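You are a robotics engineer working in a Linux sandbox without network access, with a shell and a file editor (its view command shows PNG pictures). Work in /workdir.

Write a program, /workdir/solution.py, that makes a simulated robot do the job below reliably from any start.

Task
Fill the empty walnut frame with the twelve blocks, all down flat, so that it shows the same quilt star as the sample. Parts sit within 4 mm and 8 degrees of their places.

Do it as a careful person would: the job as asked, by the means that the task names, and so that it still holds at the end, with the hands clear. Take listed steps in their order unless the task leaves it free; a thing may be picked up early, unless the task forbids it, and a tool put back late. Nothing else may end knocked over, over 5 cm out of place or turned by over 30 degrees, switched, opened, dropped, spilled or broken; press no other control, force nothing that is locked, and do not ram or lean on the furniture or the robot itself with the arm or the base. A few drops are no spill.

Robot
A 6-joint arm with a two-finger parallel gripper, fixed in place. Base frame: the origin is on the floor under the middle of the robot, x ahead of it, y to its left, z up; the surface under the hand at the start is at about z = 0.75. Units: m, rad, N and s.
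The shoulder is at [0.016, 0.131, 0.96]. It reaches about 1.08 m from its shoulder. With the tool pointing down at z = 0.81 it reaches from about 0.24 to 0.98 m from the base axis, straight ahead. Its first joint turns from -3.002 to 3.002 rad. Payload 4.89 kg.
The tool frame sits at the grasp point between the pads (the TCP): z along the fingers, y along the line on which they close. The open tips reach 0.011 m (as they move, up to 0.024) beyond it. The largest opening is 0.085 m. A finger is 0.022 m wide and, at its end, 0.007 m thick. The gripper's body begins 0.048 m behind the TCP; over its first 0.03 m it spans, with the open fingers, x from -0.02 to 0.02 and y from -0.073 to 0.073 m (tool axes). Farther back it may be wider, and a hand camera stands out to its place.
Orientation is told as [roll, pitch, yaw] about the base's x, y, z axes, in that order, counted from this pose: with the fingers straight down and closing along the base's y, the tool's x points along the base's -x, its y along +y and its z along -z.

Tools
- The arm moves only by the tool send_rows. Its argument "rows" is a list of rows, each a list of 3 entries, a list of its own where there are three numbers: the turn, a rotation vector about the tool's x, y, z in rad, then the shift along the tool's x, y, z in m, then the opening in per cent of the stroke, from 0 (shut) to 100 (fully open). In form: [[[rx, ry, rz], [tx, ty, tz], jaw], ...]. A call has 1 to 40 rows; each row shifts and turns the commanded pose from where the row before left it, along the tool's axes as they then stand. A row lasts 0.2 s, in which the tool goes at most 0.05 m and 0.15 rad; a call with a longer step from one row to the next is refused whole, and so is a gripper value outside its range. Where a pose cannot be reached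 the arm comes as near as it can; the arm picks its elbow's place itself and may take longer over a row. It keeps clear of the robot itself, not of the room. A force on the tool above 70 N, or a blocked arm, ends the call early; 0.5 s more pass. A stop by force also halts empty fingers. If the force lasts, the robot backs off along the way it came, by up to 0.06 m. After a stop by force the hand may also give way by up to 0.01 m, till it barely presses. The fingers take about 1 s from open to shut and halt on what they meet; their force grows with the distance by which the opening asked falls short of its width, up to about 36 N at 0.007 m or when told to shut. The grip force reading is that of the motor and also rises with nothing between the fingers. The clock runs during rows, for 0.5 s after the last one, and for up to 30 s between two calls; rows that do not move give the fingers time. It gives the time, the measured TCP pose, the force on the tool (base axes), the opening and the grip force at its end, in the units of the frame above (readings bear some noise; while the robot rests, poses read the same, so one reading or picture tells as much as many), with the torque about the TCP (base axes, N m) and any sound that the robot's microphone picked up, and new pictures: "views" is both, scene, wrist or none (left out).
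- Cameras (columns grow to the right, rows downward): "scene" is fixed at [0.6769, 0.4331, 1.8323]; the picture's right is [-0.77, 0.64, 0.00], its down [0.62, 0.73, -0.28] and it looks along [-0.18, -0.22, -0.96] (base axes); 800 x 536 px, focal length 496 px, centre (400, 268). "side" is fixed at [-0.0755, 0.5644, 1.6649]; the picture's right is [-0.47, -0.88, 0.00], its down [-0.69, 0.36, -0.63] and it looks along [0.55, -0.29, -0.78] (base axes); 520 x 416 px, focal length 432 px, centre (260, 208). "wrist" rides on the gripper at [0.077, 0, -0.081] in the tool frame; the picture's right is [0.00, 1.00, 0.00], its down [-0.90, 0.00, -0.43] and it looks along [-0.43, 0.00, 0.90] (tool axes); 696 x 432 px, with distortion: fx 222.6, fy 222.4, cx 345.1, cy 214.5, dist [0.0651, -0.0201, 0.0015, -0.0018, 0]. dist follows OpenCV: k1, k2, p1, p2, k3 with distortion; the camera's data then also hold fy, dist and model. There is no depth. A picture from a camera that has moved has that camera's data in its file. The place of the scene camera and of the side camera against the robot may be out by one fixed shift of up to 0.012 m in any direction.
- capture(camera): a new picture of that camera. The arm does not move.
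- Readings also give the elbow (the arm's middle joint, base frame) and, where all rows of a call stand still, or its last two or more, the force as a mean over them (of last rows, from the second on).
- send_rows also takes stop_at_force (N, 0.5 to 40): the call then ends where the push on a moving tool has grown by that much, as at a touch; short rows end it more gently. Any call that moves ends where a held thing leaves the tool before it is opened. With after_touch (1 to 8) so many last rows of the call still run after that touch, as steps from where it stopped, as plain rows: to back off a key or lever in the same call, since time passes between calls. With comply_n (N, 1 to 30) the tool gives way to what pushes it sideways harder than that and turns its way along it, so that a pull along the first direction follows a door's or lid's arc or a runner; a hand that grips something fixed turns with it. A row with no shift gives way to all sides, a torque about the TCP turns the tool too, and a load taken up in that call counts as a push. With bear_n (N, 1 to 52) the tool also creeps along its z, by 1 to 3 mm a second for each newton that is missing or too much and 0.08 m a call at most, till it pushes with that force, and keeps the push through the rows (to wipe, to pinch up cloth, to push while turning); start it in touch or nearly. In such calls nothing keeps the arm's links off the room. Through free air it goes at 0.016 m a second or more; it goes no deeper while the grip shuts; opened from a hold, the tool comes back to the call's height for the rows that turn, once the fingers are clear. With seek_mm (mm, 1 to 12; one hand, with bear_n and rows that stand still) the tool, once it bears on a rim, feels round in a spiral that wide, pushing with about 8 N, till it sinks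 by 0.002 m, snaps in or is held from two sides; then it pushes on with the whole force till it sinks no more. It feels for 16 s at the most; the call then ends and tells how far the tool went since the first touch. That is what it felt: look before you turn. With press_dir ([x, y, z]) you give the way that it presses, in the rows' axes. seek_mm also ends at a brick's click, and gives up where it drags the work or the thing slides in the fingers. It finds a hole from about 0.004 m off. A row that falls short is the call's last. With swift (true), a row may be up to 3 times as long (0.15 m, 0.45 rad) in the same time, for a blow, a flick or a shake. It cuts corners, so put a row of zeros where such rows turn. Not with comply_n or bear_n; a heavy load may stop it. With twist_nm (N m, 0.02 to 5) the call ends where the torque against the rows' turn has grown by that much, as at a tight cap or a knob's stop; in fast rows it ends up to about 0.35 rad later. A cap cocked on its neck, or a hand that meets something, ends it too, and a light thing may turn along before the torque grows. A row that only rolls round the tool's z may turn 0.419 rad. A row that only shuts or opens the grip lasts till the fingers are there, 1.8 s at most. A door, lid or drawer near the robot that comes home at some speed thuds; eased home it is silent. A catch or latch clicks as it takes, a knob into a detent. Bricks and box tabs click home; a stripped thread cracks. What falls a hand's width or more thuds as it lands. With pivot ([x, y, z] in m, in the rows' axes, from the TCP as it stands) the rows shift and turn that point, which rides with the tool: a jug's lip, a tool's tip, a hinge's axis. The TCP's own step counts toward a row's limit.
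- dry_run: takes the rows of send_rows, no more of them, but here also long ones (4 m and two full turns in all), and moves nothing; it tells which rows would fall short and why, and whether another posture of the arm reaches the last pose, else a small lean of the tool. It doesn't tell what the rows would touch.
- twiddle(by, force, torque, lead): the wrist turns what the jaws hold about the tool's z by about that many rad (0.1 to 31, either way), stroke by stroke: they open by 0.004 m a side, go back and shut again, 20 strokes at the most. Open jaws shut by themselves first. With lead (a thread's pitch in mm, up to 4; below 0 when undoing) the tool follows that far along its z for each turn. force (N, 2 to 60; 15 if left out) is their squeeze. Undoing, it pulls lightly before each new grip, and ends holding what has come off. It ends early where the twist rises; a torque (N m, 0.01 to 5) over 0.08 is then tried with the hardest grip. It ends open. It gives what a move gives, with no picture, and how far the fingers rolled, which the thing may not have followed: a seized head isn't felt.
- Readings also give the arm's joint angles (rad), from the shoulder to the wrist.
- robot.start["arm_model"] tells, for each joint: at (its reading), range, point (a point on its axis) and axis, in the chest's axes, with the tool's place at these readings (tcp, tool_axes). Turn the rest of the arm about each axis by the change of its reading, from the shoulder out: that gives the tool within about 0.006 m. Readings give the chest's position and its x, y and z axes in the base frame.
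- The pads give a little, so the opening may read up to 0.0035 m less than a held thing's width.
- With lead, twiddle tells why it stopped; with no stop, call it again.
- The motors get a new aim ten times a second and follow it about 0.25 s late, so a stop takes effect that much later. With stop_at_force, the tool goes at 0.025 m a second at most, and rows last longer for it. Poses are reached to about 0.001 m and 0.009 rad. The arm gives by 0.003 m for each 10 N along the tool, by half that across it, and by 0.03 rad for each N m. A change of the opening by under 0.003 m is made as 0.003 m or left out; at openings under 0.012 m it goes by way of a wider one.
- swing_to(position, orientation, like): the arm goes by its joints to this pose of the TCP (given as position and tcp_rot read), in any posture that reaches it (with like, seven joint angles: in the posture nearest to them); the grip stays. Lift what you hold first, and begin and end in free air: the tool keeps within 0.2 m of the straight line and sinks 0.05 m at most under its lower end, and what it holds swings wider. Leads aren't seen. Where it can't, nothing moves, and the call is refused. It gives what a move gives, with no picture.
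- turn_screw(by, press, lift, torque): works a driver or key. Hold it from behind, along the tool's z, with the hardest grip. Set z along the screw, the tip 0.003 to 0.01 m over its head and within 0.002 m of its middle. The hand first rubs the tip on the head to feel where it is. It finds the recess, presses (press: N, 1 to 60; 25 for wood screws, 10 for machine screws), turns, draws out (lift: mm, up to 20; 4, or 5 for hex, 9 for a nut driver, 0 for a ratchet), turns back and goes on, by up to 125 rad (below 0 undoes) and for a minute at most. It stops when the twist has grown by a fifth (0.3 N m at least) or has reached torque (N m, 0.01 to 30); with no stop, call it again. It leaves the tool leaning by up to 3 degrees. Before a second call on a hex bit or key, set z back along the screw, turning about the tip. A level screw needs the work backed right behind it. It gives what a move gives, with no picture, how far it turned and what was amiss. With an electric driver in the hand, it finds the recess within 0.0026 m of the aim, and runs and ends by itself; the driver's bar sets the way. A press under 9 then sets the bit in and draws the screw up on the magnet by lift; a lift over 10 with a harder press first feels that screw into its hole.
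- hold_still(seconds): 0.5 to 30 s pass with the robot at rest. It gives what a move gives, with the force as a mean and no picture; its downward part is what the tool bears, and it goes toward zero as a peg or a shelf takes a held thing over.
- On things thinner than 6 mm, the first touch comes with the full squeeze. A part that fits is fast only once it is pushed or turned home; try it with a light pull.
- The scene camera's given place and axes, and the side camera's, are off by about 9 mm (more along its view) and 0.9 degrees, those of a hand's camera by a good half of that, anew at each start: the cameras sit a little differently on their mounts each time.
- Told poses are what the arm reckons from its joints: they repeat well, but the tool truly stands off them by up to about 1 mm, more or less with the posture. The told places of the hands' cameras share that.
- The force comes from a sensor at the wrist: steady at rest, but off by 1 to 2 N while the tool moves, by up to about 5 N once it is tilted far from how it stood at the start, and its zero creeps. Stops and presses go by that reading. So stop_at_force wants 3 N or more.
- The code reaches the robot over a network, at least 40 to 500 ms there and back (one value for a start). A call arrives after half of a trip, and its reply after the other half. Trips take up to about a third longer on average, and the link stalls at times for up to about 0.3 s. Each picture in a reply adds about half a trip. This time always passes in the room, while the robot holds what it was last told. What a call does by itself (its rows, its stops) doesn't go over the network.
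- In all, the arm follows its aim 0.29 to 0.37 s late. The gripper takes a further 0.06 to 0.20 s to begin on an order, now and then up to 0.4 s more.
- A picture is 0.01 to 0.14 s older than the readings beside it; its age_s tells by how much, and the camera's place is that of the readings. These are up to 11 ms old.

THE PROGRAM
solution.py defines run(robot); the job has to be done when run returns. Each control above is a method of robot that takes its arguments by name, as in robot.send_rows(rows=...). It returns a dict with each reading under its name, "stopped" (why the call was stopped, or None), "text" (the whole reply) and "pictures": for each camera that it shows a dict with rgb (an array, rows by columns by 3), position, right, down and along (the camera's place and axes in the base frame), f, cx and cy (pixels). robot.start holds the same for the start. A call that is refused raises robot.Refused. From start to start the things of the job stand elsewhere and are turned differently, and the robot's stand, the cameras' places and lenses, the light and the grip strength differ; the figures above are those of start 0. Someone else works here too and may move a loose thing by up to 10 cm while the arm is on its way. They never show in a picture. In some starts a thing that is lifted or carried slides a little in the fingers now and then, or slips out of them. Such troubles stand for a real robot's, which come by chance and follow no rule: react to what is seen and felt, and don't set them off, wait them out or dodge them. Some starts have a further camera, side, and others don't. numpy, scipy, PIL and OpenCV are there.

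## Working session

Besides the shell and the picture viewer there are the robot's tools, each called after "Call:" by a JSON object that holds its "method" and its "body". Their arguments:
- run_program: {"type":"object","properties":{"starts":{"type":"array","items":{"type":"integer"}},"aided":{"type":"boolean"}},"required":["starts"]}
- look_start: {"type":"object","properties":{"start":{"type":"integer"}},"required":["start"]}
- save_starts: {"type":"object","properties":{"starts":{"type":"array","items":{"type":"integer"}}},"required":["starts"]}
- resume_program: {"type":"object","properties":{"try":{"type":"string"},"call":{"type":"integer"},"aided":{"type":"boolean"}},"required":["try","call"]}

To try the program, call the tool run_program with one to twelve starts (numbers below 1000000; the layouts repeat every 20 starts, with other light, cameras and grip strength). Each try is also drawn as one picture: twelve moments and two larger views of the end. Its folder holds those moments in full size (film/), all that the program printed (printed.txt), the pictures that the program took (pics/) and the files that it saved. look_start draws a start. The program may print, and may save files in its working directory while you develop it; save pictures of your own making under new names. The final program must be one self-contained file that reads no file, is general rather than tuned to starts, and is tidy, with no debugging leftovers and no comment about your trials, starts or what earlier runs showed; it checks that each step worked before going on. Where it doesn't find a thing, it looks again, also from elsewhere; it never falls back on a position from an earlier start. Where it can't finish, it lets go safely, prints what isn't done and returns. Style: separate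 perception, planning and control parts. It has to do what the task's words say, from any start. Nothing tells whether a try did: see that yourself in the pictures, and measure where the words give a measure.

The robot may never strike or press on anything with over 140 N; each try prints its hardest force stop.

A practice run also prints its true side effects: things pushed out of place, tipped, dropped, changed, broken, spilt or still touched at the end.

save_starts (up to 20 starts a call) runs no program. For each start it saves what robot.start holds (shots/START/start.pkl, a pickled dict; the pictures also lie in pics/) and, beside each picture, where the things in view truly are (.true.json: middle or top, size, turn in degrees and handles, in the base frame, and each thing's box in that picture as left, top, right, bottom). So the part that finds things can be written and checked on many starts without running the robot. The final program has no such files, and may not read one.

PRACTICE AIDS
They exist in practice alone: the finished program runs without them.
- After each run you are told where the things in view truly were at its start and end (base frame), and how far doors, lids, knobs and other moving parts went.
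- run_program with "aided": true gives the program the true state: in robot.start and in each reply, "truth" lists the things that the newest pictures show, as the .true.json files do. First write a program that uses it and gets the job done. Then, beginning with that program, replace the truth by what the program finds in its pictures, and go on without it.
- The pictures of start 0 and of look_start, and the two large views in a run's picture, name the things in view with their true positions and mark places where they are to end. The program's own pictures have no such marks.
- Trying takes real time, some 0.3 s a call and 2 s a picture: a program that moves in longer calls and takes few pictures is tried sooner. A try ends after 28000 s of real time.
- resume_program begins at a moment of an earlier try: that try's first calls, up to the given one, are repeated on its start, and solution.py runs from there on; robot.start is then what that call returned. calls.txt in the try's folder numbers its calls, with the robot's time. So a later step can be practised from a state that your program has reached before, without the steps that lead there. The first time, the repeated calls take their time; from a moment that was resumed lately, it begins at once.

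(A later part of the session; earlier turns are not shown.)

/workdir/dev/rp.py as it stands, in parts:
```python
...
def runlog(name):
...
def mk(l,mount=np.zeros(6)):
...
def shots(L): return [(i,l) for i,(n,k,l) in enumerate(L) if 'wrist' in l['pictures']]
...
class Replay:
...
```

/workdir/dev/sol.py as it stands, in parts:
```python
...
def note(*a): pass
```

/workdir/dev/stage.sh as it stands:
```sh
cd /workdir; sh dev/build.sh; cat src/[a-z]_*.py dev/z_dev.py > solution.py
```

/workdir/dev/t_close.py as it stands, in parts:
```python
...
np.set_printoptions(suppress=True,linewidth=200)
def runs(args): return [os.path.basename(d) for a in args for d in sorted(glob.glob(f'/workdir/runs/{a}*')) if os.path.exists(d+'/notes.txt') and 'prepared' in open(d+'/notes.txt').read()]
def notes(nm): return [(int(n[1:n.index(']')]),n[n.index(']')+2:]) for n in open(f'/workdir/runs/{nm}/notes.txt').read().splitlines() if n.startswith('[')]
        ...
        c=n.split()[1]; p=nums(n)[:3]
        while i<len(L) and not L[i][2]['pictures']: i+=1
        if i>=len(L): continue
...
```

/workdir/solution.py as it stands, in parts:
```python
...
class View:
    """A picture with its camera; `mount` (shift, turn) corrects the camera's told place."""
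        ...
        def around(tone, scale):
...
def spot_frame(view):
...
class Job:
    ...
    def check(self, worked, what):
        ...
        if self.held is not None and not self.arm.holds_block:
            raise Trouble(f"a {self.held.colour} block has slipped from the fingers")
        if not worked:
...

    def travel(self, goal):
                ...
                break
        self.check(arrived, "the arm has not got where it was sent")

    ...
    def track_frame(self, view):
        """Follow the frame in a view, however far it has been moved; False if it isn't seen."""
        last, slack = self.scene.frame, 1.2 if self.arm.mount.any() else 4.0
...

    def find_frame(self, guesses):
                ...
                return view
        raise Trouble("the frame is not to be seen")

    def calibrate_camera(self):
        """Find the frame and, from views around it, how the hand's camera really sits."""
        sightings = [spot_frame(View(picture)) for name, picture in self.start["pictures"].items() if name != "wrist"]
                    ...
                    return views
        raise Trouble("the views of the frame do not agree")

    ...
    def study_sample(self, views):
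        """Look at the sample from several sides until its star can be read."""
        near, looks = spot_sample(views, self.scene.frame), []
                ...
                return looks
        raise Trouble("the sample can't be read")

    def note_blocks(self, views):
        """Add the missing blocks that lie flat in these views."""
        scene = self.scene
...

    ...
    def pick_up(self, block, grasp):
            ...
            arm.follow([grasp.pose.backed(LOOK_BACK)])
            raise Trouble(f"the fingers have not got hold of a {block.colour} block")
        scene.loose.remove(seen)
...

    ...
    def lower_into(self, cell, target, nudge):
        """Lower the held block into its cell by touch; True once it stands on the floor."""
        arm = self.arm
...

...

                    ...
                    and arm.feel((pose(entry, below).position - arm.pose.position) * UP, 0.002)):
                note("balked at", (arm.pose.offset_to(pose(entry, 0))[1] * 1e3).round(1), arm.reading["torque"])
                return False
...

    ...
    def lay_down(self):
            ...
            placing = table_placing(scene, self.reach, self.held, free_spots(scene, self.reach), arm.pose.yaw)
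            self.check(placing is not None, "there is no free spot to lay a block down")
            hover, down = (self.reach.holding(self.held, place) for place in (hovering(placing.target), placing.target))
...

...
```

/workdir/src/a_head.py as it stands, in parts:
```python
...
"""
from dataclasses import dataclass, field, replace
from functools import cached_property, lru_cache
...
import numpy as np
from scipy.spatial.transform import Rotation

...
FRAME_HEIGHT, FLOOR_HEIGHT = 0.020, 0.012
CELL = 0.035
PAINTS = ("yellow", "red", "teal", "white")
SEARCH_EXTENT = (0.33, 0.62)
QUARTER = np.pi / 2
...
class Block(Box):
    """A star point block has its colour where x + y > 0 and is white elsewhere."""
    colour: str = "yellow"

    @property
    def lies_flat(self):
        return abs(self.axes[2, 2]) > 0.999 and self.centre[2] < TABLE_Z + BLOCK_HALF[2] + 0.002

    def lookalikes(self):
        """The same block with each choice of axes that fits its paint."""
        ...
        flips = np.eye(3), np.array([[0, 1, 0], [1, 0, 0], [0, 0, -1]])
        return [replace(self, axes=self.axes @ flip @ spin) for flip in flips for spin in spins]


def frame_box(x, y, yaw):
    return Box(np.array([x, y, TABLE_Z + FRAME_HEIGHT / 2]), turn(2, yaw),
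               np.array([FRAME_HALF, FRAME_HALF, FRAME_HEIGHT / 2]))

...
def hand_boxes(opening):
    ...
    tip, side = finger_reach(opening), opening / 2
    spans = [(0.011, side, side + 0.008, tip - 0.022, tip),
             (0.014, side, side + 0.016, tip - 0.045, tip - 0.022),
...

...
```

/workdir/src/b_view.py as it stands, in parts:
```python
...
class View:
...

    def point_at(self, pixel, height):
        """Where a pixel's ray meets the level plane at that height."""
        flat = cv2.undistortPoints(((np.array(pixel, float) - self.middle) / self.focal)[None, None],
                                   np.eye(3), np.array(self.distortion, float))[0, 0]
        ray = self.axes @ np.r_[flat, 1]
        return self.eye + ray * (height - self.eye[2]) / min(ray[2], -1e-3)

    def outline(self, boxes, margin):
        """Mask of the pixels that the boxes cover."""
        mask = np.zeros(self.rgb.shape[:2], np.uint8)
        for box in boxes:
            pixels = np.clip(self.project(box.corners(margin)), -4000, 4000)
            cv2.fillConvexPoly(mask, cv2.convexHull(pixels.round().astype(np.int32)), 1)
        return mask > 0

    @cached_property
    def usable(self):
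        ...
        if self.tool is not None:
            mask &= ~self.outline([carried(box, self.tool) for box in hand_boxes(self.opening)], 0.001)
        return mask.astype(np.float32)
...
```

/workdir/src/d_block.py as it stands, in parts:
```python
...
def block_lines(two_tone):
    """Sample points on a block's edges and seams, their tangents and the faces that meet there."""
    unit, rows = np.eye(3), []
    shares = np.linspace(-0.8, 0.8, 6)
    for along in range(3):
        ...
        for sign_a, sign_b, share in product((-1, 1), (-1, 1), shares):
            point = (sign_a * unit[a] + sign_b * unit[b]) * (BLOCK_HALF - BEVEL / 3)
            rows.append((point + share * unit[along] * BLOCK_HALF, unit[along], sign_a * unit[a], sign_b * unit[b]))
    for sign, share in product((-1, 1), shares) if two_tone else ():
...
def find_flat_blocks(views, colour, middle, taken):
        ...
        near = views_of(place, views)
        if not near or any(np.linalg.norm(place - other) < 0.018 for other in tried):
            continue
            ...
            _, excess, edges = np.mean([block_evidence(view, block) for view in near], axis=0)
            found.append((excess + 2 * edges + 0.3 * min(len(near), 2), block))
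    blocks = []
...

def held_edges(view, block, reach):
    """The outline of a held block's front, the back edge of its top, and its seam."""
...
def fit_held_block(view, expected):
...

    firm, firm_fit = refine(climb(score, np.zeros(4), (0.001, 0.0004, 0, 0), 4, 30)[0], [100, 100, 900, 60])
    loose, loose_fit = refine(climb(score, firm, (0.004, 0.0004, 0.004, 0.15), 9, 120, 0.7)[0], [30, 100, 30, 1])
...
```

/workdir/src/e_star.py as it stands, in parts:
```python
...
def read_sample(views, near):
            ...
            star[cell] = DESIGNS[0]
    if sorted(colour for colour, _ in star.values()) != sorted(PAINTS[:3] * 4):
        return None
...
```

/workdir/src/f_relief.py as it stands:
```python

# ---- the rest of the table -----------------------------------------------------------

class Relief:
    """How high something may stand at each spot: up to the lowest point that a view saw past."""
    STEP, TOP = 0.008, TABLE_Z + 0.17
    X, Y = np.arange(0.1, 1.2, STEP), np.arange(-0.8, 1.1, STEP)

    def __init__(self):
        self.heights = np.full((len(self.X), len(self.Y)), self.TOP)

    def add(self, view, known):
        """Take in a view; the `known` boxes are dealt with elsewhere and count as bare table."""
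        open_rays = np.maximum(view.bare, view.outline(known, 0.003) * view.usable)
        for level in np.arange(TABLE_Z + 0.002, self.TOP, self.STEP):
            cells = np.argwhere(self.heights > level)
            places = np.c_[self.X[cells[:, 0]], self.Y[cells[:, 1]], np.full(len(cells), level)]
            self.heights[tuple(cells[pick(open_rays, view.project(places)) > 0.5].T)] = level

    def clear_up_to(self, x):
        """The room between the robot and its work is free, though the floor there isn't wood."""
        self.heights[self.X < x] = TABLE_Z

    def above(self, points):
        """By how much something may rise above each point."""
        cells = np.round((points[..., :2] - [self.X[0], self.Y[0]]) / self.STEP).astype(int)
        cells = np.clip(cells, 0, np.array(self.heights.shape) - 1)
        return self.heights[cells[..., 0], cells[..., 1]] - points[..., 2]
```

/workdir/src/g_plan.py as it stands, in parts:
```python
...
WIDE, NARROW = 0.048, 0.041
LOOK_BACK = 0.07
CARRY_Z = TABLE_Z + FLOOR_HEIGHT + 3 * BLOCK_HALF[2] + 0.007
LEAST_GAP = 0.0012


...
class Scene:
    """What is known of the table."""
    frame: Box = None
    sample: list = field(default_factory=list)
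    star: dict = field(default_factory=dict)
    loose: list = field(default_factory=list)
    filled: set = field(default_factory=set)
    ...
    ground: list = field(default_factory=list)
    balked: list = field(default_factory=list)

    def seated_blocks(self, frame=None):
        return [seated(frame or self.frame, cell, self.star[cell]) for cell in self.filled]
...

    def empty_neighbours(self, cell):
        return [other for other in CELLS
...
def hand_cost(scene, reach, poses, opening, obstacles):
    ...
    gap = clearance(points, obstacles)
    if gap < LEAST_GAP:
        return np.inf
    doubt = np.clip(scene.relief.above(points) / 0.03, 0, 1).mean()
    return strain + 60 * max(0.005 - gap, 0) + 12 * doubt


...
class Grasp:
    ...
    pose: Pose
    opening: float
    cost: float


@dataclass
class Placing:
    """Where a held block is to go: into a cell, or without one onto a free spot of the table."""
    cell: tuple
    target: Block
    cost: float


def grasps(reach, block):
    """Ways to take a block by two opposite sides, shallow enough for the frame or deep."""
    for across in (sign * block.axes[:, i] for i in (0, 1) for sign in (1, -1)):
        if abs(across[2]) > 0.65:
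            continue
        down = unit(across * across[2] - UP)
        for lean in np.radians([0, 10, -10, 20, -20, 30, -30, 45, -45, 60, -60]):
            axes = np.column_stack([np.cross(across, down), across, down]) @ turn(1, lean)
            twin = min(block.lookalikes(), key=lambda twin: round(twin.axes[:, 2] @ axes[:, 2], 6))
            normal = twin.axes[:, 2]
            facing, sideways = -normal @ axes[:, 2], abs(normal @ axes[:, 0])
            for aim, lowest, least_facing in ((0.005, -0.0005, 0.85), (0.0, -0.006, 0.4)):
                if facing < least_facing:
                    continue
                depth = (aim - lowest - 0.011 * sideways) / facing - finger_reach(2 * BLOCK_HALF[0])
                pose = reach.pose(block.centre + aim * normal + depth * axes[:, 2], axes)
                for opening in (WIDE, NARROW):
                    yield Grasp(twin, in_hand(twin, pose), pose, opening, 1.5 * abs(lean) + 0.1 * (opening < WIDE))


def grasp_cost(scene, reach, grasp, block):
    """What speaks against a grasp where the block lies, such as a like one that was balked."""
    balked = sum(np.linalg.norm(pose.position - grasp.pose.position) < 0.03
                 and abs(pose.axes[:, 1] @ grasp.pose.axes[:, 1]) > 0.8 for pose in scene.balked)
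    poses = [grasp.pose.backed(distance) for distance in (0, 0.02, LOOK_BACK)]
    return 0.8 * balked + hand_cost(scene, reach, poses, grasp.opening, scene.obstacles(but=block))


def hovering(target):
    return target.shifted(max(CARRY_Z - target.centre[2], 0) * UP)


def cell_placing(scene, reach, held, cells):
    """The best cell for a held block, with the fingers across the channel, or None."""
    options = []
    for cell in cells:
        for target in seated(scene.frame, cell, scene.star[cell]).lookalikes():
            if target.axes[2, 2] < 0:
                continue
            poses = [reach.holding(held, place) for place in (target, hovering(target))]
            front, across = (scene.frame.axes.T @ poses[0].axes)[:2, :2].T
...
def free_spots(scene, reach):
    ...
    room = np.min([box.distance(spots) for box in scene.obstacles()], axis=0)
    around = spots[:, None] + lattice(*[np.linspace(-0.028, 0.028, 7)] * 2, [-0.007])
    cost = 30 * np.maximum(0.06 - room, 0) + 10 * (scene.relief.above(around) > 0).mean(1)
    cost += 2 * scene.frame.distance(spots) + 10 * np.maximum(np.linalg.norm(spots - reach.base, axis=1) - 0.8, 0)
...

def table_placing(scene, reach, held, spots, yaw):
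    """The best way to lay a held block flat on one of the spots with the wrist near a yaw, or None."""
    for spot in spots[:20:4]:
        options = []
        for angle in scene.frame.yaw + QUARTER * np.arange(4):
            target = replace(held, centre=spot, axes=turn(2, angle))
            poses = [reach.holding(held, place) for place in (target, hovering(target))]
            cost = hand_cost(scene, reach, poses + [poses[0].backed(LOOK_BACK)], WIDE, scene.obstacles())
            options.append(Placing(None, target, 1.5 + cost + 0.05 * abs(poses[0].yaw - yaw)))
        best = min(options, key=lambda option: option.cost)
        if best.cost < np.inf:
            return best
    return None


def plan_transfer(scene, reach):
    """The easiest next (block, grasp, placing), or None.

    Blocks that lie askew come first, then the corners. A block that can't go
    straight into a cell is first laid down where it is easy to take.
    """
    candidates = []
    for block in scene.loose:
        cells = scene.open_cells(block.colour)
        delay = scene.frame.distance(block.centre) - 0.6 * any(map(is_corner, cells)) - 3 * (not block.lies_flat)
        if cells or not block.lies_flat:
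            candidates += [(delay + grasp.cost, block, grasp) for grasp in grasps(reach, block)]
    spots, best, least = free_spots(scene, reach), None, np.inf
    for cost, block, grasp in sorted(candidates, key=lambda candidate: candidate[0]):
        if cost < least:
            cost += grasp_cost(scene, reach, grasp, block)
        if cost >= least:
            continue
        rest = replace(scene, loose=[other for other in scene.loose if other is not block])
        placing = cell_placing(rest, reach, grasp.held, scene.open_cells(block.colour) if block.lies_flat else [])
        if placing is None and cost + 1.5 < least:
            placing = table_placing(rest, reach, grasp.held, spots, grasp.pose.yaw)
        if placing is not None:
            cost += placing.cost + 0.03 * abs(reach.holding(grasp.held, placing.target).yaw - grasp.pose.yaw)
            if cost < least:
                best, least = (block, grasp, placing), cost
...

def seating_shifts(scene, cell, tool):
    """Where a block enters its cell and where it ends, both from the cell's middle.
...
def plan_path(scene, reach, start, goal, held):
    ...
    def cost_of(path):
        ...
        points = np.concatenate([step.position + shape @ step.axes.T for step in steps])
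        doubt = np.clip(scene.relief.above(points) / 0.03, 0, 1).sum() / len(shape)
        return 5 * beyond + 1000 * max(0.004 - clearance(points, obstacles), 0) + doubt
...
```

View /workdir/dev/c.png

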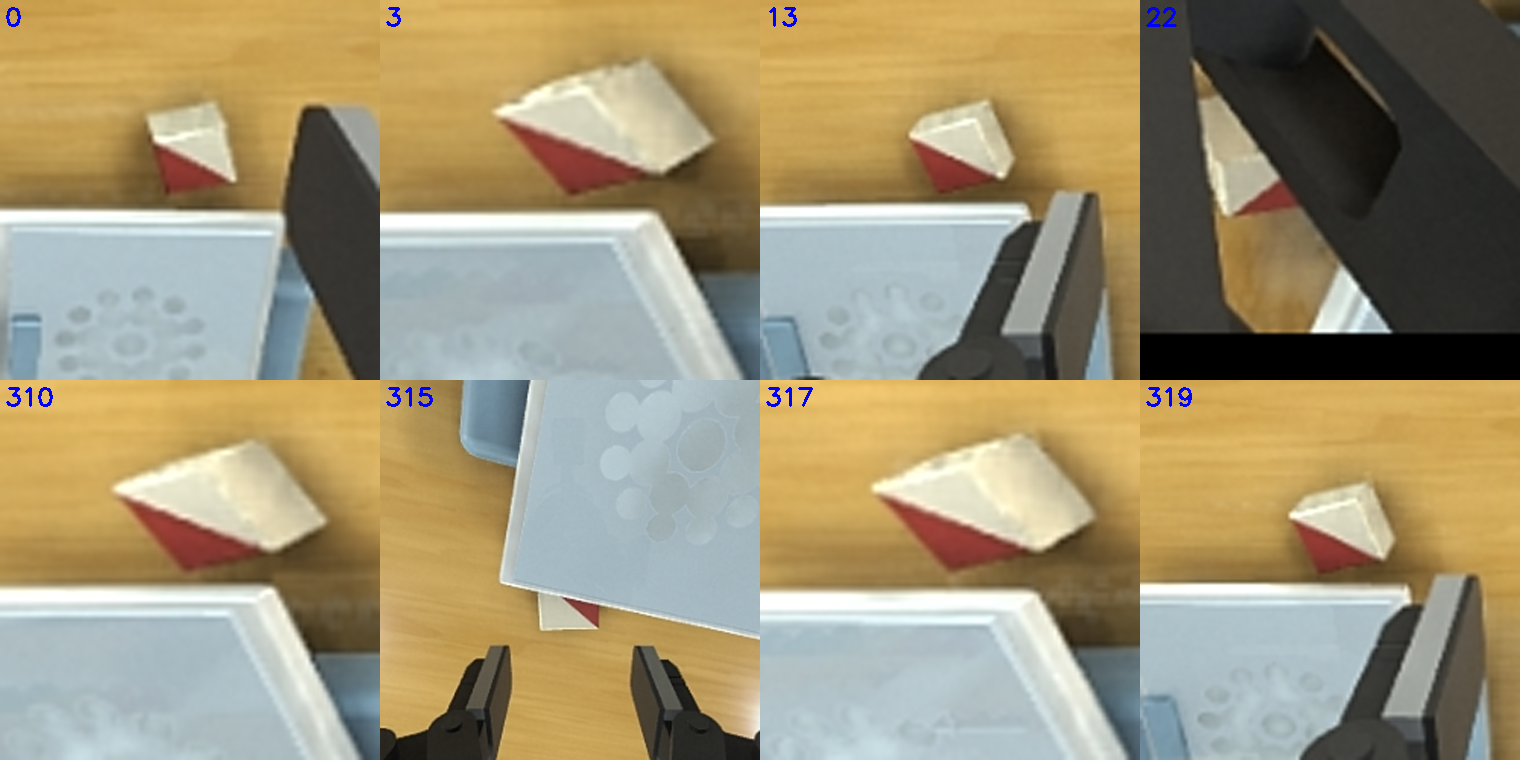

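```bash
cd /workdir; python3 - <<'E'
def sub(p,*pairs):
    s=open(p).read()
    for a,b in pairs:
        assert s.count(a)==1,(p,a,s.count(a))
        s=s.replace(a,b)
    open(p,'w').write(s)
sub('src/a_head.py',
("from dataclasses import","from copy import copy\nfrom dataclasses import"),
('''    """A star point block has its colour where x + y > 0 and is white elsewhere."""
    colour: str = "yellow"
''','''    """A star point block has its colour where x + y > 0 and is white elsewhere.

    A block counts as studied when its pose comes from close views on three sides.
    """
    colour: str = "yellow"
    studied: bool = False
'''),
('''    def lookalikes(self):''','''    def coloured_corners(self, margin):
        corners = self.corners(margin)
        return corners if self.colour == "yellow" else corners[2:]

    def lookalikes(self):'''),
('''        return [replace(self, axes=self.axes @ flip @ spin) for flip in flips for spin in spins]
''','''        return [replace(self, axes=self.axes @ flip @ spin) for flip in flips for spin in spins]

    def twin_like(self, other):
        """The lookalike whose axes come nearest to another block's."""
        return max(self.lookalikes(), key=lambda twin: np.sum(twin.axes * other.axes))
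'''))
sub('src/b_view.py',
('''    def outline(self, boxes, margin):
        """Mask of the pixels that the boxes cover."""
        mask = np.zeros(self.rgb.shape[:2], np.uint8)
        for box in boxes:
            pixels = np.clip(self.project(box.corners(margin)), -4000, 4000)
            cv2.fillConvexPoly(mask, cv2.convexHull(pixels.round().astype(np.int32)), 1)
        return mask > 0
''','''    def outline(self, bodies):
        """Mask of the pixels covered by convex bodies, each given by its corners."""
        mask = np.zeros(self.rgb.shape[:2], np.uint8)
        for corners in bodies:
            if ((corners - self.eye) @ self.axes[:, 2]).max() > 0:
                pixels = np.clip(self.project(corners), -4000, 4000)
                cv2.fillConvexPoly(mask, cv2.convexHull(pixels.round().astype(np.int32)), 1)
        return mask > 0

    def ignoring(self, colour, bodies):
        """This view without that colour's paint on bodies that are accounted for."""
        view = copy(self)
        view.paint = self.paint.copy()
        channel = view.paint[..., PAINTS.index(colour)]
        channel[self.outline(bodies) & (channel > 0)] = 0
        return view
'''),
("self.outline([carried(box, self.tool) for box in hand_boxes(self.opening)], 0.001)","self.outline(carried(box, self.tool).corners(0.001) for box in hand_boxes(self.opening))"),
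('''    def point_at(self, pixel, height):
        """Where a pixel's ray meets the level plane at that height."""
        flat = cv2.undistortPoints(((np.array(pixel, float) - self.middle) / self.focal)[None, None],
                                   np.eye(3), np.array(self.distortion, float))[0, 0]
        ray = self.axes @ np.r_[flat, 1]
        return self.eye + ray * (height - self.eye[2]) / min(ray[2], -1e-3)

''',''))
sub('src/d_block.py',
("    unit, rows = np.eye(3), []\n","    basis, rows = np.eye(3), []\n"),
('''(sign_a * unit[a] + sign_b * unit[b]) * (BLOCK_HALF - BEVEL / 3)
            rows.append((point + share * unit[along] * BLOCK_HALF, unit[along], sign_a * unit[a], sign_b * unit[b]))''',
'''(sign_a * basis[a] + sign_b * basis[b]) * (BLOCK_HALF - BEVEL / 3)
            rows.append((point + share * basis[along] * BLOCK_HALF, basis[along], sign_a * basis[a], sign_b * basis[b]))'''),
("if not near or any(np","if len(near) < 2 or any(np"),
("found.append((excess + 2 * edges + 0.3 * min(len(near), 2), block))","found.append((excess + 2 * edges, block))"),
("[100, 100, 900, 60]","[100, 100, 400, 60]"),
('''def held_edges(view''','''def fit_free_block(views, colour, near, others):
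    """The best fitting block in any pose whose paint is near a point, outside the other blocks."""
    def poses(rows):
        return rows[:, :3], Rotation.from_rotvec(rows[:, 3:]).as_matrix()

    def allowed(centres, axes):
        depth = TABLE_Z - centres[:, 2] + np.abs(axes[:, 2]) @ BLOCK_HALF
        for other in others:
            depth = np.maximum(depth, BLOCK_HALF[2] - other.distance(centres))
        return -100 * np.maximum(depth - 0.001, 0)

    def refine(centre, axes, spread, rounds):
        def score(rows):
            centres, spins = poses(rows)
            return block_match(views, colour, centres, spins @ axes) + allowed(centres, spins @ axes)

        row, value = climb(score, np.r_[centre, 0, 0, 0], np.repeat([spread, 55 * spread], 3), rounds, 70, 0.78)
        return value, row[:3], poses(row[None])[1][0] @ axes

    axes = Rotation.random(2400, random_state=0).as_matrix()
    centres = near + np.random.default_rng(0).normal(0, 0.003, (len(axes), 3))
    centres -= axes @ np.array([0.006, 0.006, 0]) * (colour != "yellow")
    rough = np.mean([paint_match(view, colour, centres, axes, spacing=0.0068)[0] for view in views], axis=0)
    fits = [refine(centres[i], axes[i], 0.005, 5) for i in np.argsort(-rough - allowed(centres, axes))[:10]]
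    fits = [refine(*fit[1:], 0.0025, 8) for fit in sorted(fits, key=lambda fit: -fit[0])[:3]]
    return Block(*max(fits, key=lambda fit: fit[0])[1:], BLOCK_HALF, colour)


def find_block_near(views, colour, place, others, sample):
    """A block of that colour, however it lies, within a hand's width of a place; or None."""
    def score(block):
        return block_match(views, colour, block.centre[None], block.axes[None])[0]

    known = [other.coloured_corners(0.0015) for other in others if other.colour == colour]
    views = [view.ignoring(colour, known + [box.corners() for box in sample]) for view in views]
    others = [other for other in others if np.linalg.norm(other.centre - place) < 0.17]
    ticks, heights = np.arange(-0.09, 0.091, 0.004), np.arange(0.008, 0.052, 0.004)
    points = lattice(place[0] + ticks, place[1] + ticks, TABLE_Z + heights)
    paint = np.mean([pick(view.paint, view.project(points))[:, PAINTS.index(colour)] for view in views], axis=0)
    paint = paint.reshape(len(ticks), len(ticks), -1)
    crowd = (gaussian_filter(paint, 2) - 0.7 * gaussian_filter(paint, (6, 6, 2))).ravel()
    for _ in range(3):
        near = points[crowd.argmax()]
        crowd[np.linalg.norm(points - near, axis=1) < 0.03] = -np.inf
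        block = fit_free_block(views, colour, near, others)
        flat = fit_flat_block(views, colour, np.r_[block.centre[:2], TABLE_Z + BLOCK_HALF[2]], 0.009)
        note("free", colour, block.centre.round(3), block.axes[2].round(2), round(score(block), 2), round(score(flat), 2), np.mean([block_evidence(view, block) for view in views], axis=0).round(2))
        if score(flat) > score(block) - 0.12 and all(other.distance(flat.centre) > 0.012 for other in others):
            block = flat
        if is_sure(views, block):
            return replace(block, studied=True)
    return None


def held_edges(view'''))
sub('src/a_head.py',("from scipy.spatial","from scipy.ndimage import gaussian_filter, maximum_filter\nfrom scipy.spatial"))
open('src/f_relief.py','w').write('''

# ---- the rest of the table -----------------------------------------------------------

class Relief:
    """The room above the table in small cubes: those that no view has seen through may be solid."""
    STEP, OVERHANG = 0.008, 0.048
    CORNER, SHAPE = np.array([0.1, -0.8, TABLE_Z + 0.002]), (138, 238, 22)

    def __init__(self):
        self.unseen = np.ones(self.SHAPE, bool)
        self.solid = np.zeros(self.SHAPE)

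    def add(self, views, known, free_x):
        """Take in views. The `known` boxes are dealt with elsewhere, and the room short of `free_x` is free."""
        self.unseen[:int((free_x - self.CORNER[0]) / self.STEP)] = False
        for view in views:
            open_rays = np.maximum(view.bare, view.outline(box.corners(0.003) for box in known) * view.usable)
            cubes = np.argwhere(self.unseen)
            self.unseen[tuple(cubes[pick(open_rays, view.project(self.CORNER + self.STEP * cubes)) > 0.5].T)] = False
        standing = np.logical_and.accumulate(self.unseen, axis=2)
        width = 2 * round(self.OVERHANG / self.STEP) + 1
        self.solid = self.unseen * maximum_filter(standing, (width, width, 1))
        self.solid = self.solid * np.minimum(np.arange(self.SHAPE[2]) / 4, 1)
        self.solid[..., -1] = 0

    def doubt(self, points):
        """For each point, from 0 where it is free to 1 where something may be in the way."""
        cubes = np.clip(np.round((points - self.CORNER) / self.STEP).astype(int), 0, np.array(self.SHAPE) - 1)
        return self.solid[tuple(np.moveaxis(cubes, -1, 0))]
''')
sub('src/g_plan.py',
("LEAST_GAP = 0.0012\n","SQUARE_TURNS = Rotation.create_group(\"O\").as_matrix()\n"),
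('''    balked: list = field(default_factory=list)
''','''    balked: list = field(default_factory=list)
    to_look_at: list = field(default_factory=list)
'''),
('''    """What is known of the table."""''','''    """What is known of the table.

    `ground` spans the part of it that is in use, `balked` holds the tool poses at which
    the hand met something, and `to_look_at` the places where a block was lost sight of.
    """'''),
('''    if gap < LEAST_GAP:
        return np.inf
    doubt = np.clip(scene.relief.above(points) / 0.03, 0, 1).mean()
    return strain + 60 * max(0.005 - gap, 0) + 12 * doubt
''','''    if gap < 0.0005:
        return np.inf
    return strain + np.interp(gap, [0.0005, 0.002, 0.005], [1.2, 0.18, 0]) + 0.2 * np.sqrt(scene.relief.doubt(points).sum())


def plan_looks(scene, reach, place, yaw):
    """Three poses that show a place from different sides, the one nearest to a yaw first."""
    def cost(option):
        return 8 * option[0] + hand_cost(scene, reach, [option[1].shifted(-0.015 * UP)], WIDE, scene.obstacles())

    poses = []
    for swing in (-1.4, 0.0, 1.4):
        options = [(distance - 0.2 * lean, reach.looking(place, distance, reach.bearing(place) + swing, lean))
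                   for distance, lean in product((0.19, 0.23, 0.27, 0.33), (0.3, 0.0))]
        poses.append(min(options, key=cost)[1])
    return poses[::-1] if yaw > poses[1].yaw else poses
'''),
('''    opening: float
    cost: float

''','''    opening: float
    cost: float

    @property
    def shows_block(self):
        """Whether one look from just above this grasp is enough to measure the block."""
        eye = self.pose.backed(LOOK_BACK).position + self.pose.axes @ CAMERA
        return self.block.lies_flat and unit(eye - self.block.centre)[2] > 0.75

'''))
s=open('src/g_plan.py').read()
i=s.index('def grasps('); j=s.index('def hovering')
s=s[:i]+'''def grasps(reach, block):
    """Ways to take a block by two opposite sides: shallow enough for the frame, deep, or by a pinch."""
    for index, sign in product((0, 1), (1, -1)):
        across = sign * block.axes[:, index]
        if abs(across[2]) > 0.65:
            continue
        down = unit(across * across[2] - UP)
        for lean in np.radians(np.arange(-60, 61, 10)):
            axes = np.column_stack([np.cross(across, down), across, down]) @ turn(1, lean)
            facings = -axes[:, 2] @ block.axes
            face = np.abs(facings).argmax()
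            normal, facing = block.axes[:, face] * np.sign(facings[face]), abs(facings[face])
            if facing < 0.8:
                continue
            corner = PAD_HALF_WIDTH * abs(normal @ axes[:, 0])
            for bite, cost in ((0.0115, 0.0), (0.017, 0.01), (0.007, 0.8)):
                aim = block.centre + (BLOCK_HALF[face] - bite / 2) * normal
                depth = (bite / 2 - corner) / facing - finger_reach(2 * BLOCK_HALF[0])
                pose = reach.pose(aim + depth * axes[:, 2], axes)
                for opening, extra in ((WIDE, 0.0), (NARROW, 0.1)):
                    yield Grasp(block, in_hand(block, pose), pose, opening, cost + extra + 1.5 * abs(lean))


def grasp_cost(scene, reach, grasp):
    """What speaks against a grasp where the block lies, such as a like one that was balked."""
    cost = hand_cost(scene, reach, [grasp.pose.backed(distance) for distance in (0, 0.02, 0.045, LOOK_BACK)],
                     grasp.opening, scene.obstacles(but=grasp.block))
    for pose in scene.balked:
        if np.linalg.norm(pose.position - grasp.pose.position) < 0.03:
            alike = np.sum(pose.axes * grasp.pose.axes, axis=0)
            same_sides, same_approach = abs(alike[1]) > 0.8, alike[2] > 0.97
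            cost += 0.3 * same_sides + 0.3 * same_approach + 0.4 * (same_sides and same_approach)
    return cost


'''+s[j:]
i=s.index('def table_placing('); j=s.index('def seating_shifts')
s=s[:i]+'''def table_placing(scene, reach, held, spots, yaw):
    """The best way to lay a held block on one of the spots with the wrist near a yaw, or None."""
    rest = max(SQUARE_TURNS, key=lambda axes: np.sum(axes * (TOOL_DOWN @ held.axes)))
    height = TABLE_Z + np.abs(rest[2]) @ BLOCK_HALF
    for spot in spots[:20:4]:
        options = []
        for angle in scene.frame.yaw + QUARTER * np.arange(4):
            target = replace(held, centre=np.r_[spot[:2], height], axes=turn(2, angle) @ rest, studied=False)
            poses = [reach.holding(held, place) for place in (target, hovering(target))]
            cost = hand_cost(scene, reach, poses + [poses[0].backed(LOOK_BACK)], WIDE, scene.obstacles())
            cost += DETOUR * (1 if target.lies_flat else 3) + 0.05 * abs(poses[0].yaw - yaw)
            options.append(Placing(None, target, cost))
        best = min(options, key=lambda option: option.cost)
        if best.cost < np.inf:
            return best
    return None


def turn_of(scene, block):
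    """How late a block's turn is: first those that lie askew, then the corners; None if not yet."""
    cells = scene.open_cells(block.colour)
    if not block.lies_flat:
        return -6 - 20 * (block.centre[2] - TABLE_Z)
    if cells:
        return scene.frame.distance(block.centre) - 0.6 * any(map(is_corner, cells))
    in_the_way = any(scene.open_cells(other.colour) and other.distance(block.centre) < 0.04 for other in scene.loose)
    return 3 if in_the_way else None


def plan_transfer(scene, reach):
    """The easiest next (grasp, placing), or None.

    A block that can't go straight into a cell is first laid down where it is easy to take.
    """
    turns = [(turn_of(scene, block), block) for block in scene.loose]
    candidates = [(late + grasp.cost, grasp) for late, block in turns if late is not None
                  for grasp in grasps(reach, block)]
    spots, best, least = free_spots(scene, reach), None, np.inf
    for cost, grasp in sorted(candidates, key=lambda candidate: candidate[0]):
        if cost < least:
            cost += grasp_cost(scene, reach, grasp)
        if cost >= least:
            continue
        block = grasp.block
        rest = replace(scene, loose=[other for other in scene.loose if other is not block])
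        placing = cell_placing(rest, reach, grasp.held, scene.open_cells(block.colour) if block.lies_flat else [])
        if (placing is None or placing.cost > DETOUR) and cost + DETOUR < least:
            placing = table_placing(rest, reach, grasp.held, spots, grasp.pose.yaw) or placing
        if placing is not None:
            cost += placing.cost + 0.03 * abs(reach.holding(grasp.held, placing.target).yaw - grasp.pose.yaw)
            if cost < least:
                best, least = (grasp, placing), cost
    return best


'''+s[j:]
open('src/g_plan.py','w').write(s)
sub('src/g_plan.py',
("LOOK_BACK = 0.07\n","LOOK_BACK = 0.07\nDETOUR = 1.5\n"),
('''            if target.axes[2, 2] < 0:
                continue
''','''            if target.axes[2, 2] * held.axes[2, 2] > -0.75:
                continue
'''),
("[-0.007])\n    cost = 30 * np.maximum(0.06 - room, 0) + 10 * (scene.relief.above(around) > 0).mean(1)","[0.0])\n    cost = 30 * np.maximum(0.06 - room, 0) + 40 * scene.relief.doubt(around).mean(1)"),
("doubt = np.clip(scene.relief.above(points) / 0.03, 0, 1).sum() / len(shape)","doubt = scene.relief.doubt(points).sum() / len(shape)"))
sub('src/a_head.py',("CELL = 0.035\n","CELL = 0.035\nPAD_HALF_WIDTH = 0.011\n"),("spans = [(0.011, side,","spans = [(PAD_HALF_WIDTH, side,"))
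E
```

```text
(no output)
```

```bash
cd /workdir; cat > src/i_job.py <<'E'


# ======================================================================================
# The job
# ======================================================================================

class Job:
    MOST_STEPS = 90
    SEARCH_OFFSETS = ((0, 0), (0.05, -0.3), (0, 0.25), (-0.08, -0.15), (0.1, -0.15), (0.1, 0.15), (-0.1, 0.1),
                      (0, -0.45), (0.15, 0), (0, 0.01), (0.1, -0.35), (-0.05, 0.3))

    def __init__(self, robot):
        self.start = robot.start
        self.arm, self.reach, self.scene = Arm(robot), Reach(robot.start), Scene()
        self.held = None
        self.search_offsets = list(self.SEARCH_OFFSETS)

    # ---- moving and looking ----

    def check_hold(self):
        if self.held is not None and not self.arm.holds_block:
            raise Trouble(f"a {self.held.colour} block has slipped from the fingers")

    def travel(self, goal):
        for _ in range(2):
            arrived = self.arm.follow(plan_path(self.scene, self.reach, self.arm.pose, goal, self.held))
            self.check_hold()
            if arrived:
                return
            if self.arm.reading["stopped"]:
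                self.arm.follow([self.arm.pose.shifted(0.06 * UP)], 0.02)
                break
        self.scene.balked.append(goal.backed(-LOOK_BACK))
        raise Trouble("the arm has not got where it was sent")

    def look_from(self, pose):
        self.travel(pose)
        return self.arm.look()

    def look_at(self, target, distance, yaw=0.0, lean=0.0):
        return self.look_from(self.reach.looking(target, distance, yaw, lean))

    # ---- getting to know the table ----

    def hiders(self, frame):
        load = [] if self.held is None else [carried(self.held, self.arm.pose)]
        return [*self.scene.seated_blocks(frame), *self.scene.loose, *load]

    def track_frame(self, view):
        """Follow the frame in a view, however far it has been moved; False if it isn't seen."""
        last = self.scene.frame
        frame, agreement = fit_frame(view, last, self.hiders)
        if agreement < 0.6:
            spotted = spot_frame(view)[1]
            if spotted is not None:
                yaw = last.yaw + wrap(spotted.yaw - last.yaw, QUARTER)
                frame, agreement = fit_frame(view, frame_box(*spotted.centre[:2], yaw), self.hiders)
        note("track", round(agreement, 2), (frame.centre[:2] * 1e3).round(1), round(np.degrees(frame.yaw), 2))
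        if agreement >= 0.6:
            self.scene.frame = frame
        return agreement >= 0.6

    def views_for_frame(self, guesses):
        """Views of the guessed places and then of the whole table, for as long as they are asked for."""
        for place in [*guesses, *lattice([0.6, 0.8], [0.3, 0.0, 0.6, -0.3], [TABLE_Z])]:
            yield self.look_at(place, 0.32)
        raise Trouble("the frame is not to be seen")

    def find_frame(self):
        next(filter(self.track_frame, self.views_for_frame([self.scene.frame.centre])))

    def calibrate_camera(self):
        """Find the frame and, from views around it, how the hand's camera really sits."""
        def take(view):
            sighting = sight_frame(view)
            if sighting:
                self.scene.frame = sighting[0]
                views.append(view)
                sightings.append(sighting)
            return sighting

        spotted = [spot_frame(View(picture)) for name, picture in self.start["pictures"].items() if name != "wrist"]
        guesses = [frame.centre for match, frame in sorted(spotted, key=lambda spot: -spot[0]) if match > 0.2]
        for extra in (0.0, 0.01, 0.025, 0.04):
            views, sightings = [], []
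            next(filter(take, self.views_for_frame(guesses)))
            self.scene.relief.add(views, [self.scene.frame], self.scene.frame.centre[0] - 0.15)
            for aside, distance, yaw in ((0, 0.19, 1.5), (0.055, 0.165, 0), (-0.055, 0.165, 0), (0, 0.19, -1.5)):
                take(self.look_at(self.scene.frame.centre + [0, aside, 0], distance + extra, yaw + 5 * extra))
            if len(views) >= 4:
                mount, frame, agreement = calibrate(views, sightings)
                note("cal", len(views), round(agreement, 2))
                if agreement > 0.6:
                    self.arm.mount, self.scene.frame = mount, frame
                    return views
            guesses = [self.scene.frame.centre]
        raise Trouble("the views of the frame do not agree")

    def study_sample(self, views):
        """Look at the sample from several sides until its star can be read."""
        near, looks = spot_sample(views, self.scene.frame), []
        for swing in (-0.6, 0.0, -1.1, 0.5, -0.3, 1.0, -0.8, 0.2):
            looks.insert(0, self.look_at(near, 0.29, self.reach.bearing(near) + swing, 0.45))
            near = spot_sample(looks, self.scene.frame)
            reading = read_sample(looks[:2], near) if len(looks) > 1 else None
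            if reading:
                self.scene.sample, self.scene.star = sample_boxes(reading[0]), reading[1]
                return looks
        raise Trouble("the sample can't be read")

    def note_flat_blocks(self, views):
        """Add the missing blocks that lie flat in these views."""
        scene = self.scene
        for colour in COLOURS:
            if scene.missing(colour) > 0:
                found = find_flat_blocks(views, colour, scene.frame.centre, scene.obstacles())
                scene.loose += found[:scene.missing(colour)]

    def prepare(self):
        scene = self.scene
        self.arm.grip(WIDE)
        views = self.calibrate_camera()
        views += [self.look_at(scene.frame.centre + [0.02, aside, 0], 0.33) for aside in (-0.26, 0.24)]
        views += self.study_sample(views)
        self.note_flat_blocks(views)
        scene.ground += [*scene.frame.corners(), *(block.centre for block in scene.loose)]
        scene.relief.add(views, [scene.frame, *scene.loose], min(point[0] for point in scene.ground))

    def look_around(self, place):
        """Look at a place from three sides and note the missing blocks there, however they lie."""
        scene = self.scene
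        views = [self.look_from(pose) for pose in plan_looks(scene, self.reach, place, self.arm.pose.yaw)]
        if scene.frame.distance(place) < 0.1 and not any(map(self.track_frame, views[::-1])):
            self.find_frame()
        for colour in COLOURS:
            while scene.missing(colour) > 0:
                block = find_block_near(views, colour, place, [*scene.loose, *scene.seated_blocks()], scene.sample)
                note("around", place.round(3), colour, block and (block.centre.round(4), block.axes[2].round(2)))
                if block is None:
                    break
                scene.add_block(block)
        self.note_flat_blocks(views)

    def search(self):
        """Nothing can be done with what is known, so look afresh at the table."""
        scene = self.scene
        if not any(scene.missing(colour) for colour in COLOURS):
            scene.forget(scene.loose[0])
        else:
            scene.to_look_at.append(scene.frame.centre + [*self.search_offsets[0], 0])
        self.search_offsets.pop(0)

    # ---- one block ----

    def confirm(self, grasp):
        """Go to just above a grasp and fit it to the block as it lies now; None if that needs a look around."""
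        block = grasp.block
        if grasp.shows_block or block.studied:
            self.arm.grip(grasp.opening)
            self.travel(grasp.pose.backed(LOOK_BACK))
        if grasp.shows_block:
            view = self.arm.look()
            seen = fit_flat_block([view], block.colour, block.centre).twin_like(block)
            if is_sure([view], seen):
                block.centre, block.axes = seen.centre, seen.axes
                return replace(grasp, pose=self.reach.holding(grasp.held, block))
            note("unsure", block.colour, block.studied, block_evidence(view, seen).round(2))
        if block.studied:
            return grasp
        self.scene.forget(block)
        return None

    def pick_up(self, grasp):
        """Go down by touch, take the block and lift it."""
        arm, scene, block = self.arm, self.scene, grasp.block
        above, near = grasp.pose.backed(LOOK_BACK), grasp.pose.backed(0.025)
        if (arm.align(above, 0.003) and arm.feel(near.position - arm.pose.position, 0.005)
                and arm.align(near, 0.0009) and arm.feel(grasp.pose.position - near.position, 0.003)):
            arm.grip(arm.SQUEEZE)
        if not arm.holds_block:
            note("missed", arm.width, arm.reading["stopped"], (arm.pose.offset_to(grasp.pose)[1] * 1e3).round(1))
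            scene.balked.append(grasp.pose)
            scene.forget(block)
            arm.grip(grasp.opening)
            arm.follow([above], 0.02)
            raise Trouble(f"the fingers have not got hold of a {block.colour} block")
        scene.loose.remove(block)
        self.held = replace(grasp.held, centre=in_hand(block, arm.pose).centre * [1, 0, 1])
        self.lift(unit(UP - 2 * grasp.pose.axes[:, 2]), max(CARRY_Z - block.centre[2], 0.02))

    def lift(self, way, rise):
        """Raise the held block by touch, drawing it out towards the robot if something is over it."""
        arm = self.arm
        height = arm.pose.position[2] + rise
        arm.follow([arm.pose.shifted(0.004 * UP)])
        for _ in range(3):
            self.check_hold()
            if arm.feel(way * (height - arm.pose.position[2]) / way[2], 0.005):
                break
            self.check_hold()
            note("lift touched", arm.reading["force"])
            arm.follow([arm.pose.shifted(-0.003 * way)])
            arm.feel(0.015 * unit((self.reach.base - arm.pose.position) * [1, 1, 0]), 0.005)
        self.check_hold()

    def sits_firmly(self, view):
        """Measure how the block sits between the fingers; False if it isn't much as it was taken."""
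        block, slid = fit_held_block(view, carried(self.held, view.tool))
        note("held", None if block is None else ((in_hand(block, view.tool).centre - self.held.centre) * 1e3).round(1), slid)
        if block is not None:
            self.held = in_hand(block, view.tool)
        return block is not None and not slid

    def let_go(self):
        self.arm.grip(WIDE)
        self.held = None
        self.arm.follow([self.arm.pose.backed(LOOK_BACK)], 0.02)

    def lower_into(self, cell, target, nudge):
        """Lower the held block into its cell by touch; True once it stands on the floor."""
        arm = self.arm
        entry, final = seating_shifts(self.scene, cell, arm.pose)

        def pose(shift, height):
            return self.reach.holding(self.held, target.shifted(shift + height * UP))

        entry = entry + nudge * arm.pose.axes[:, 1]
        rim = FRAME_HEIGHT - FLOOR_HEIGHT
        for above, below, slack in ((CARRY_Z - target.centre[2], rim + 0.003, (0.0007, 0.0009, 0.002)),
                                    (rim + 0.003, 0.003, (0.0009, 0.0004, 0.001))):
            if not (arm.align(pose(entry, above), slack)
                    and arm.feel((pose(entry, below).position - arm.pose.position) * UP, 0.002)):
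                note("balked at", (arm.pose.offset_to(pose(entry, 0))[1] * 1e3).round(1), arm.reading["torque"])
                return False
        note("in", (arm.pose.offset_to(pose(entry, 0))[1] * 1e3).round(1), arm.reading["force"])
        arm.feel(pose(final, 0.003).position - arm.pose.position, 0.002)
        touched = not arm.feel(-0.007 * UP, 0.0012)
        note("floor", touched, (arm.pose.offset_to(pose(final, 0))[1] * 1e3).round(1), arm.reading["force"])
        return touched and arm.holds_block and abs(arm.pose.position[2] - pose(final, 0).position[2]) < 0.0025

    def check_cell(self, cell):
        """Count a cell as filled if it shows its design, or else have it looked at."""
        scene = self.scene
        view = self.arm.look()
        self.track_frame(view)
        note("placed", True, round(cell_agreement([view], scene.frame, scene.star)[cell], 2))
        if cell_agreement([view], scene.frame, scene.star)[cell] > 0.5:
            scene.filled.add(cell)
        else:
            scene.to_look_at.append(seated(scene.frame, cell, scene.star[cell]).centre)

    def insert(self, cell):
        """Set the held block into its cell; it stays in the hand if it won't go in."""
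        arm, scene, nudges = self.arm, self.scene, [0, 0, 0.001, -0.001]
        for _ in range(7):
            placing = cell_placing(scene, self.reach, self.held, [cell])
            if placing is None or not nudges:
                return
            view = self.look_from(self.reach.holding(self.held, hovering(placing.target)))
            self.check_hold()
            if not self.sits_firmly(view):
                return
            if not self.track_frame(view):
                self.find_frame()
                continue
            target = seated(scene.frame, cell, scene.star[cell]).twin_like(placing.target)
            note("frame", ((target.centre - placing.target.centre) * 1e3).round(1))
            if np.linalg.norm(target.centre - placing.target.centre) > 0.008:
                continue
            if self.lower_into(cell, target, nudges.pop(0)):
                self.let_go()
                return self.check_cell(cell)
            self.check_hold()
            arm.follow([arm.pose.shifted((CARRY_Z - carried(self.held, arm.pose).centre[2]) * UP)], 0.02)
            self.check_hold()

    def lay_down(self):
        """Lay the held block on a free spot of the table."""
        arm, scene = self.arm, self.scene
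        placing = table_placing(scene, self.reach, self.held, free_spots(scene, self.reach), arm.pose.yaw)
        if placing is None:
            raise Trouble("there is no free spot to lay a block down")
        hover, down = (self.reach.holding(self.held, place) for place in (hovering(placing.target), placing.target))
        self.travel(hover)
        touched = not arm.feel(down.position - hover.position - 0.012 * UP, 0.0025)
        self.check_hold()
        note("laid", touched, placing.target.centre.round(3), placing.target.lies_flat, ((arm.pose.position - down.position) * 1e3).round(1))
        if not touched or arm.pose.position[2] > down.position[2] + 0.012:
            scene.balked.append(down)
            arm.follow([hover], 0.02)
            raise Trouble("the spot for laying a block down is not free")
        self.let_go()
        scene.loose.append(placing.target)

    # ---- the whole ----

    def transfer(self, grasp, placing):
        grasp = self.confirm(grasp)
        if grasp is not None and grasp_cost(self.scene, self.reach, grasp) < np.inf:
            self.pick_up(grasp)
            if placing.cell is not None:
                self.insert(placing.cell)

    def verify(self):
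        """Look the star over; cells that don't show their design count as empty again."""
        scene = self.scene
        self.find_frame()
        views = [self.look_at(scene.frame.centre, 0.22, yaw) for yaw in (0.8, -0.8)]
        agreement = cell_agreement(views, scene.frame, scene.star)
        note("final", np.round(list(agreement.values()), 2))
        scene.filled = {cell for cell in CELLS if agreement[cell] > 0.4}
        if len(scene.filled) < len(CELLS):
            scene.to_look_at.append(scene.frame.centre)
        return len(scene.filled) == len(CELLS)

    def step(self):
        """Do the next thing that is due; False when there is nothing more to do."""
        scene = self.scene
        if self.held is not None and self.arm.holds_block:
            self.lay_down()
        elif self.held is not None:
            scene.to_look_at.append(self.arm.pose.position)
            self.let_go()
        elif scene.to_look_at:
            self.look_around(np.r_[scene.to_look_at.pop()[:2], TABLE_Z + FRAME_HEIGHT])
        elif len(scene.filled) == len(CELLS):
            return not self.verify()
        elif (transfer := plan_transfer(scene, self.reach)) is not None:
            grasp, placing = transfer
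            note("plan", grasp.block.colour, grasp.block.centre.round(3), placing.cell, np.round([grasp.pose.yaw, np.arccos(min(-grasp.pose.axes[2, 2], 1)), grasp.opening, placing.cost], 2))
            self.transfer(*transfer)
        elif self.search_offsets:
            self.search()
        else:
            return False
        return True

    def fill(self):
        for _ in range(self.MOST_STEPS):
            try:
                if not self.step():
                    return
            except Trouble as trouble:
                note("trouble", trouble)
                print(f"Trying again, as {trouble}.")

    def withdraw(self):
        """Set down what is still held and take the hand clear."""
        if self.held is not None:
            self.arm.feel((TABLE_Z - self.arm.pose.position[2]) * UP, 0.003)
            self.let_go()
        self.arm.follow([self.arm.pose.shifted(max(TABLE_Z + 0.15 - self.arm.pose.position[2], 0.01) * UP)])


def run(robot):
    job = Job(robot)
    try:
        job.prepare()
        note("prepared", [b.colour[0] for b in job.scene.loose], job.arm.mount.round(4))
        job.fill()
        job.withdraw()
    except Trouble as trouble:
        print(f"Stopped, as {trouble}.")
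    left = len(CELLS) - len(job.scene.filled)
    print(f"Not done: {left} of the twelve blocks are not in the frame." if left else "Done: the frame shows the star.")
E
python3 - <<'E'
def sub(p,*pairs):
    s=open(p).read()
    for a,b in pairs:
        assert s.count(a)==1,(p,a,s.count(a))
        s=s.replace(a,b)
    open(p,'w').write(s)
sub('src/a_head.py',('PAINTS = ("yellow", "red", "teal", "white")','COLOURS = ("yellow", "red", "teal")\nPAINTS = COLOURS + ("white",)'))
sub('src/e_star.py',('sorted(PAINTS[:3] * 4)','sorted(COLOURS * 4)'))
sub('src/g_plan.py',('''    def empty_neighbours(''','''    def add_block(self, block):
        """Note a block that has been found, which may be sitting in a cell of its design."""
        for cell in self.open_cells(block.colour):
            place = seated(self.frame, cell, self.star[cell]).twin_like(block)
            if np.abs(place.centre - block.centre).max() < 0.0025 and np.sum(place.axes * block.axes) > 2.99:
                self.filled.add(cell)
                return
        self.loose.append(block)

    def forget(self, block):
        """Drop what is known of a block and have its place looked at."""
        self.loose.remove(block)
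        self.to_look_at.append(block.centre)

    def empty_neighbours('''))
E
cat > dev/z_drop.py <<'E'

_rng = np.random.default_rng()
_travel = Job.travel
def _dropping_travel(self, goal):
    if self.held is not None and self.held.colour and getattr(self, '_inserting', False) and getattr(self, '_drops', 0) < DROPS and _rng.random() < DROP_P:
        self._drops = getattr(self, '_drops', 0) + 1
        kind = _rng.random()
        if kind < 0.75 or not self.scene.loose:
            off = np.r_[_rng.uniform(-0.045, 0.045, 2), 0]; p = goal.shifted(off + 0.008 * UP)
        else:
            b = self.scene.loose[_rng.integers(len(self.scene.loose))]
            b = min([b, self.scene.loose[0], self.scene.loose[-1]], key=lambda b: self.scene.frame.distance(b.centre))
            p = replace(goal, position=np.r_[b.centre[:2] + _rng.uniform(-0.022, 0.022, 2), goal.position[2]])
        p = replace(p, yaw=p.yaw - np.sign(p.yaw) * _rng.uniform(0, 0.8))
        if _rng.random() < 0.3: p = replace(p.shifted(0.012 * UP), pitch=p.pitch + _rng.uniform(-0.5, 0.5))
        _travel(self, p)
        self.arm.grip(WIDE); self.arm.send([self.arm.STILL] * 2)
        self.arm.follow([self.arm.pose.shifted(0.03 * UP)])
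        self.arm.grip(self.arm.SQUEEZE)
        note('DROP', self.held.colour, p.position.round(3))
        self.check_hold()
    _travel(self, goal)
Job.travel = _dropping_travel
_insert = Job.insert
def _flag_insert(self, cell):
    self._inserting = True
    try: return _insert(self, cell)
    finally: self._inserting = False
Job.insert = _flag_insert
Job.MOST_STEPS = 120
E
cat > dev/stage_drop.sh <<'E'
cd /workdir; sh dev/stage.sh; echo "DROPS, DROP_P = ${1:-6}, ${2:-0.4}" >> solution.py; cat dev/z_drop.py >> solution.py
E
cd dev; cat > t_replay.py <<'E'
from rp import *
from t_close import runs
np.set_printoptions(suppress=True,linewidth=200)
def prepared(nm):
    L=runlog(nm); R=Replay(L); J=Job(R); S=[l for i,l in shots(L)][1:]
    def look():
        return mk(S.pop(0),J.arm.mount)
    J.arm.look=look; J.arm.grip=lambda o:None; J.travel=lambda g:None
    J.prepare(); return J,L
def simulate(J):
    sc,R=J.scene,J.reach; o=[]; here=Pose(np.array(J.start['position']))
    for i in range(24):
        tr=plan_transfer(sc,R)
        if tr is None: break
        g,p=tr; b=g.block; gc=grasp_cost(sc,R,g)
        p1=plan_path(sc,R,here,g.pose.backed(LOOK_BACK),None)
        sc.loose.remove(b); hv=R.holding(g.held,hovering(p.target)); a=R.holding(g.held,hovering(g.block))
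        p2=plan_path(sc,R,a,hv,g.held); lean=round(np.degrees(np.arccos(min(1,-g.pose.axes[2,2]))))
        o.append(f"{b.colour[0]}{'' if p.cell else 'P'}{lean or ''}{'n'*(g.opening<WIDE)}{'' if g.shows_block else 'L'}"+('^%d'%round((p2[0].position[2]-a.position[2])*100) if p2[0].position[2]>a.position[2]+1e-4 else '')+(f'({gc:.1f},{p.cost:.1f})' if gc+p.cost>0.5 else ''))
        if p.cell: sc.filled.add(p.cell)
        else: sc.loose.append(p.target)
        here=hv.backed(0.04)
    return ' '.join(o)
if __name__=='__main__':
  for nm in runs(sys.argv[1:]):
    t0=time.time(); J,L=prepared(nm); n=len(J.scene.loose); t1=time.time()
    print(nm,n,simulate(J),len(J.scene.filled),round(t1-t0),round(time.time()-t1))
E
python3 t_replay.py 006 007
```

```text
006_start0 11 y y y y t t t r r r10 t(0.6,0.2) 11 27 12
007_start2 12 y y y y10 t t r t t r r10 rP30(1.2,1.5) r 12 24 11
007_start3 12 y y y y r t r t r t t30L(0.9,0.4) r30(2.2,0.2) 12 19 14
007_start8 12 y y y r t t t r r r20L(0.4,0.2) yP60^2(2.6,4.5) yP60nL(0.4,1.5) y t 12 26 12
```

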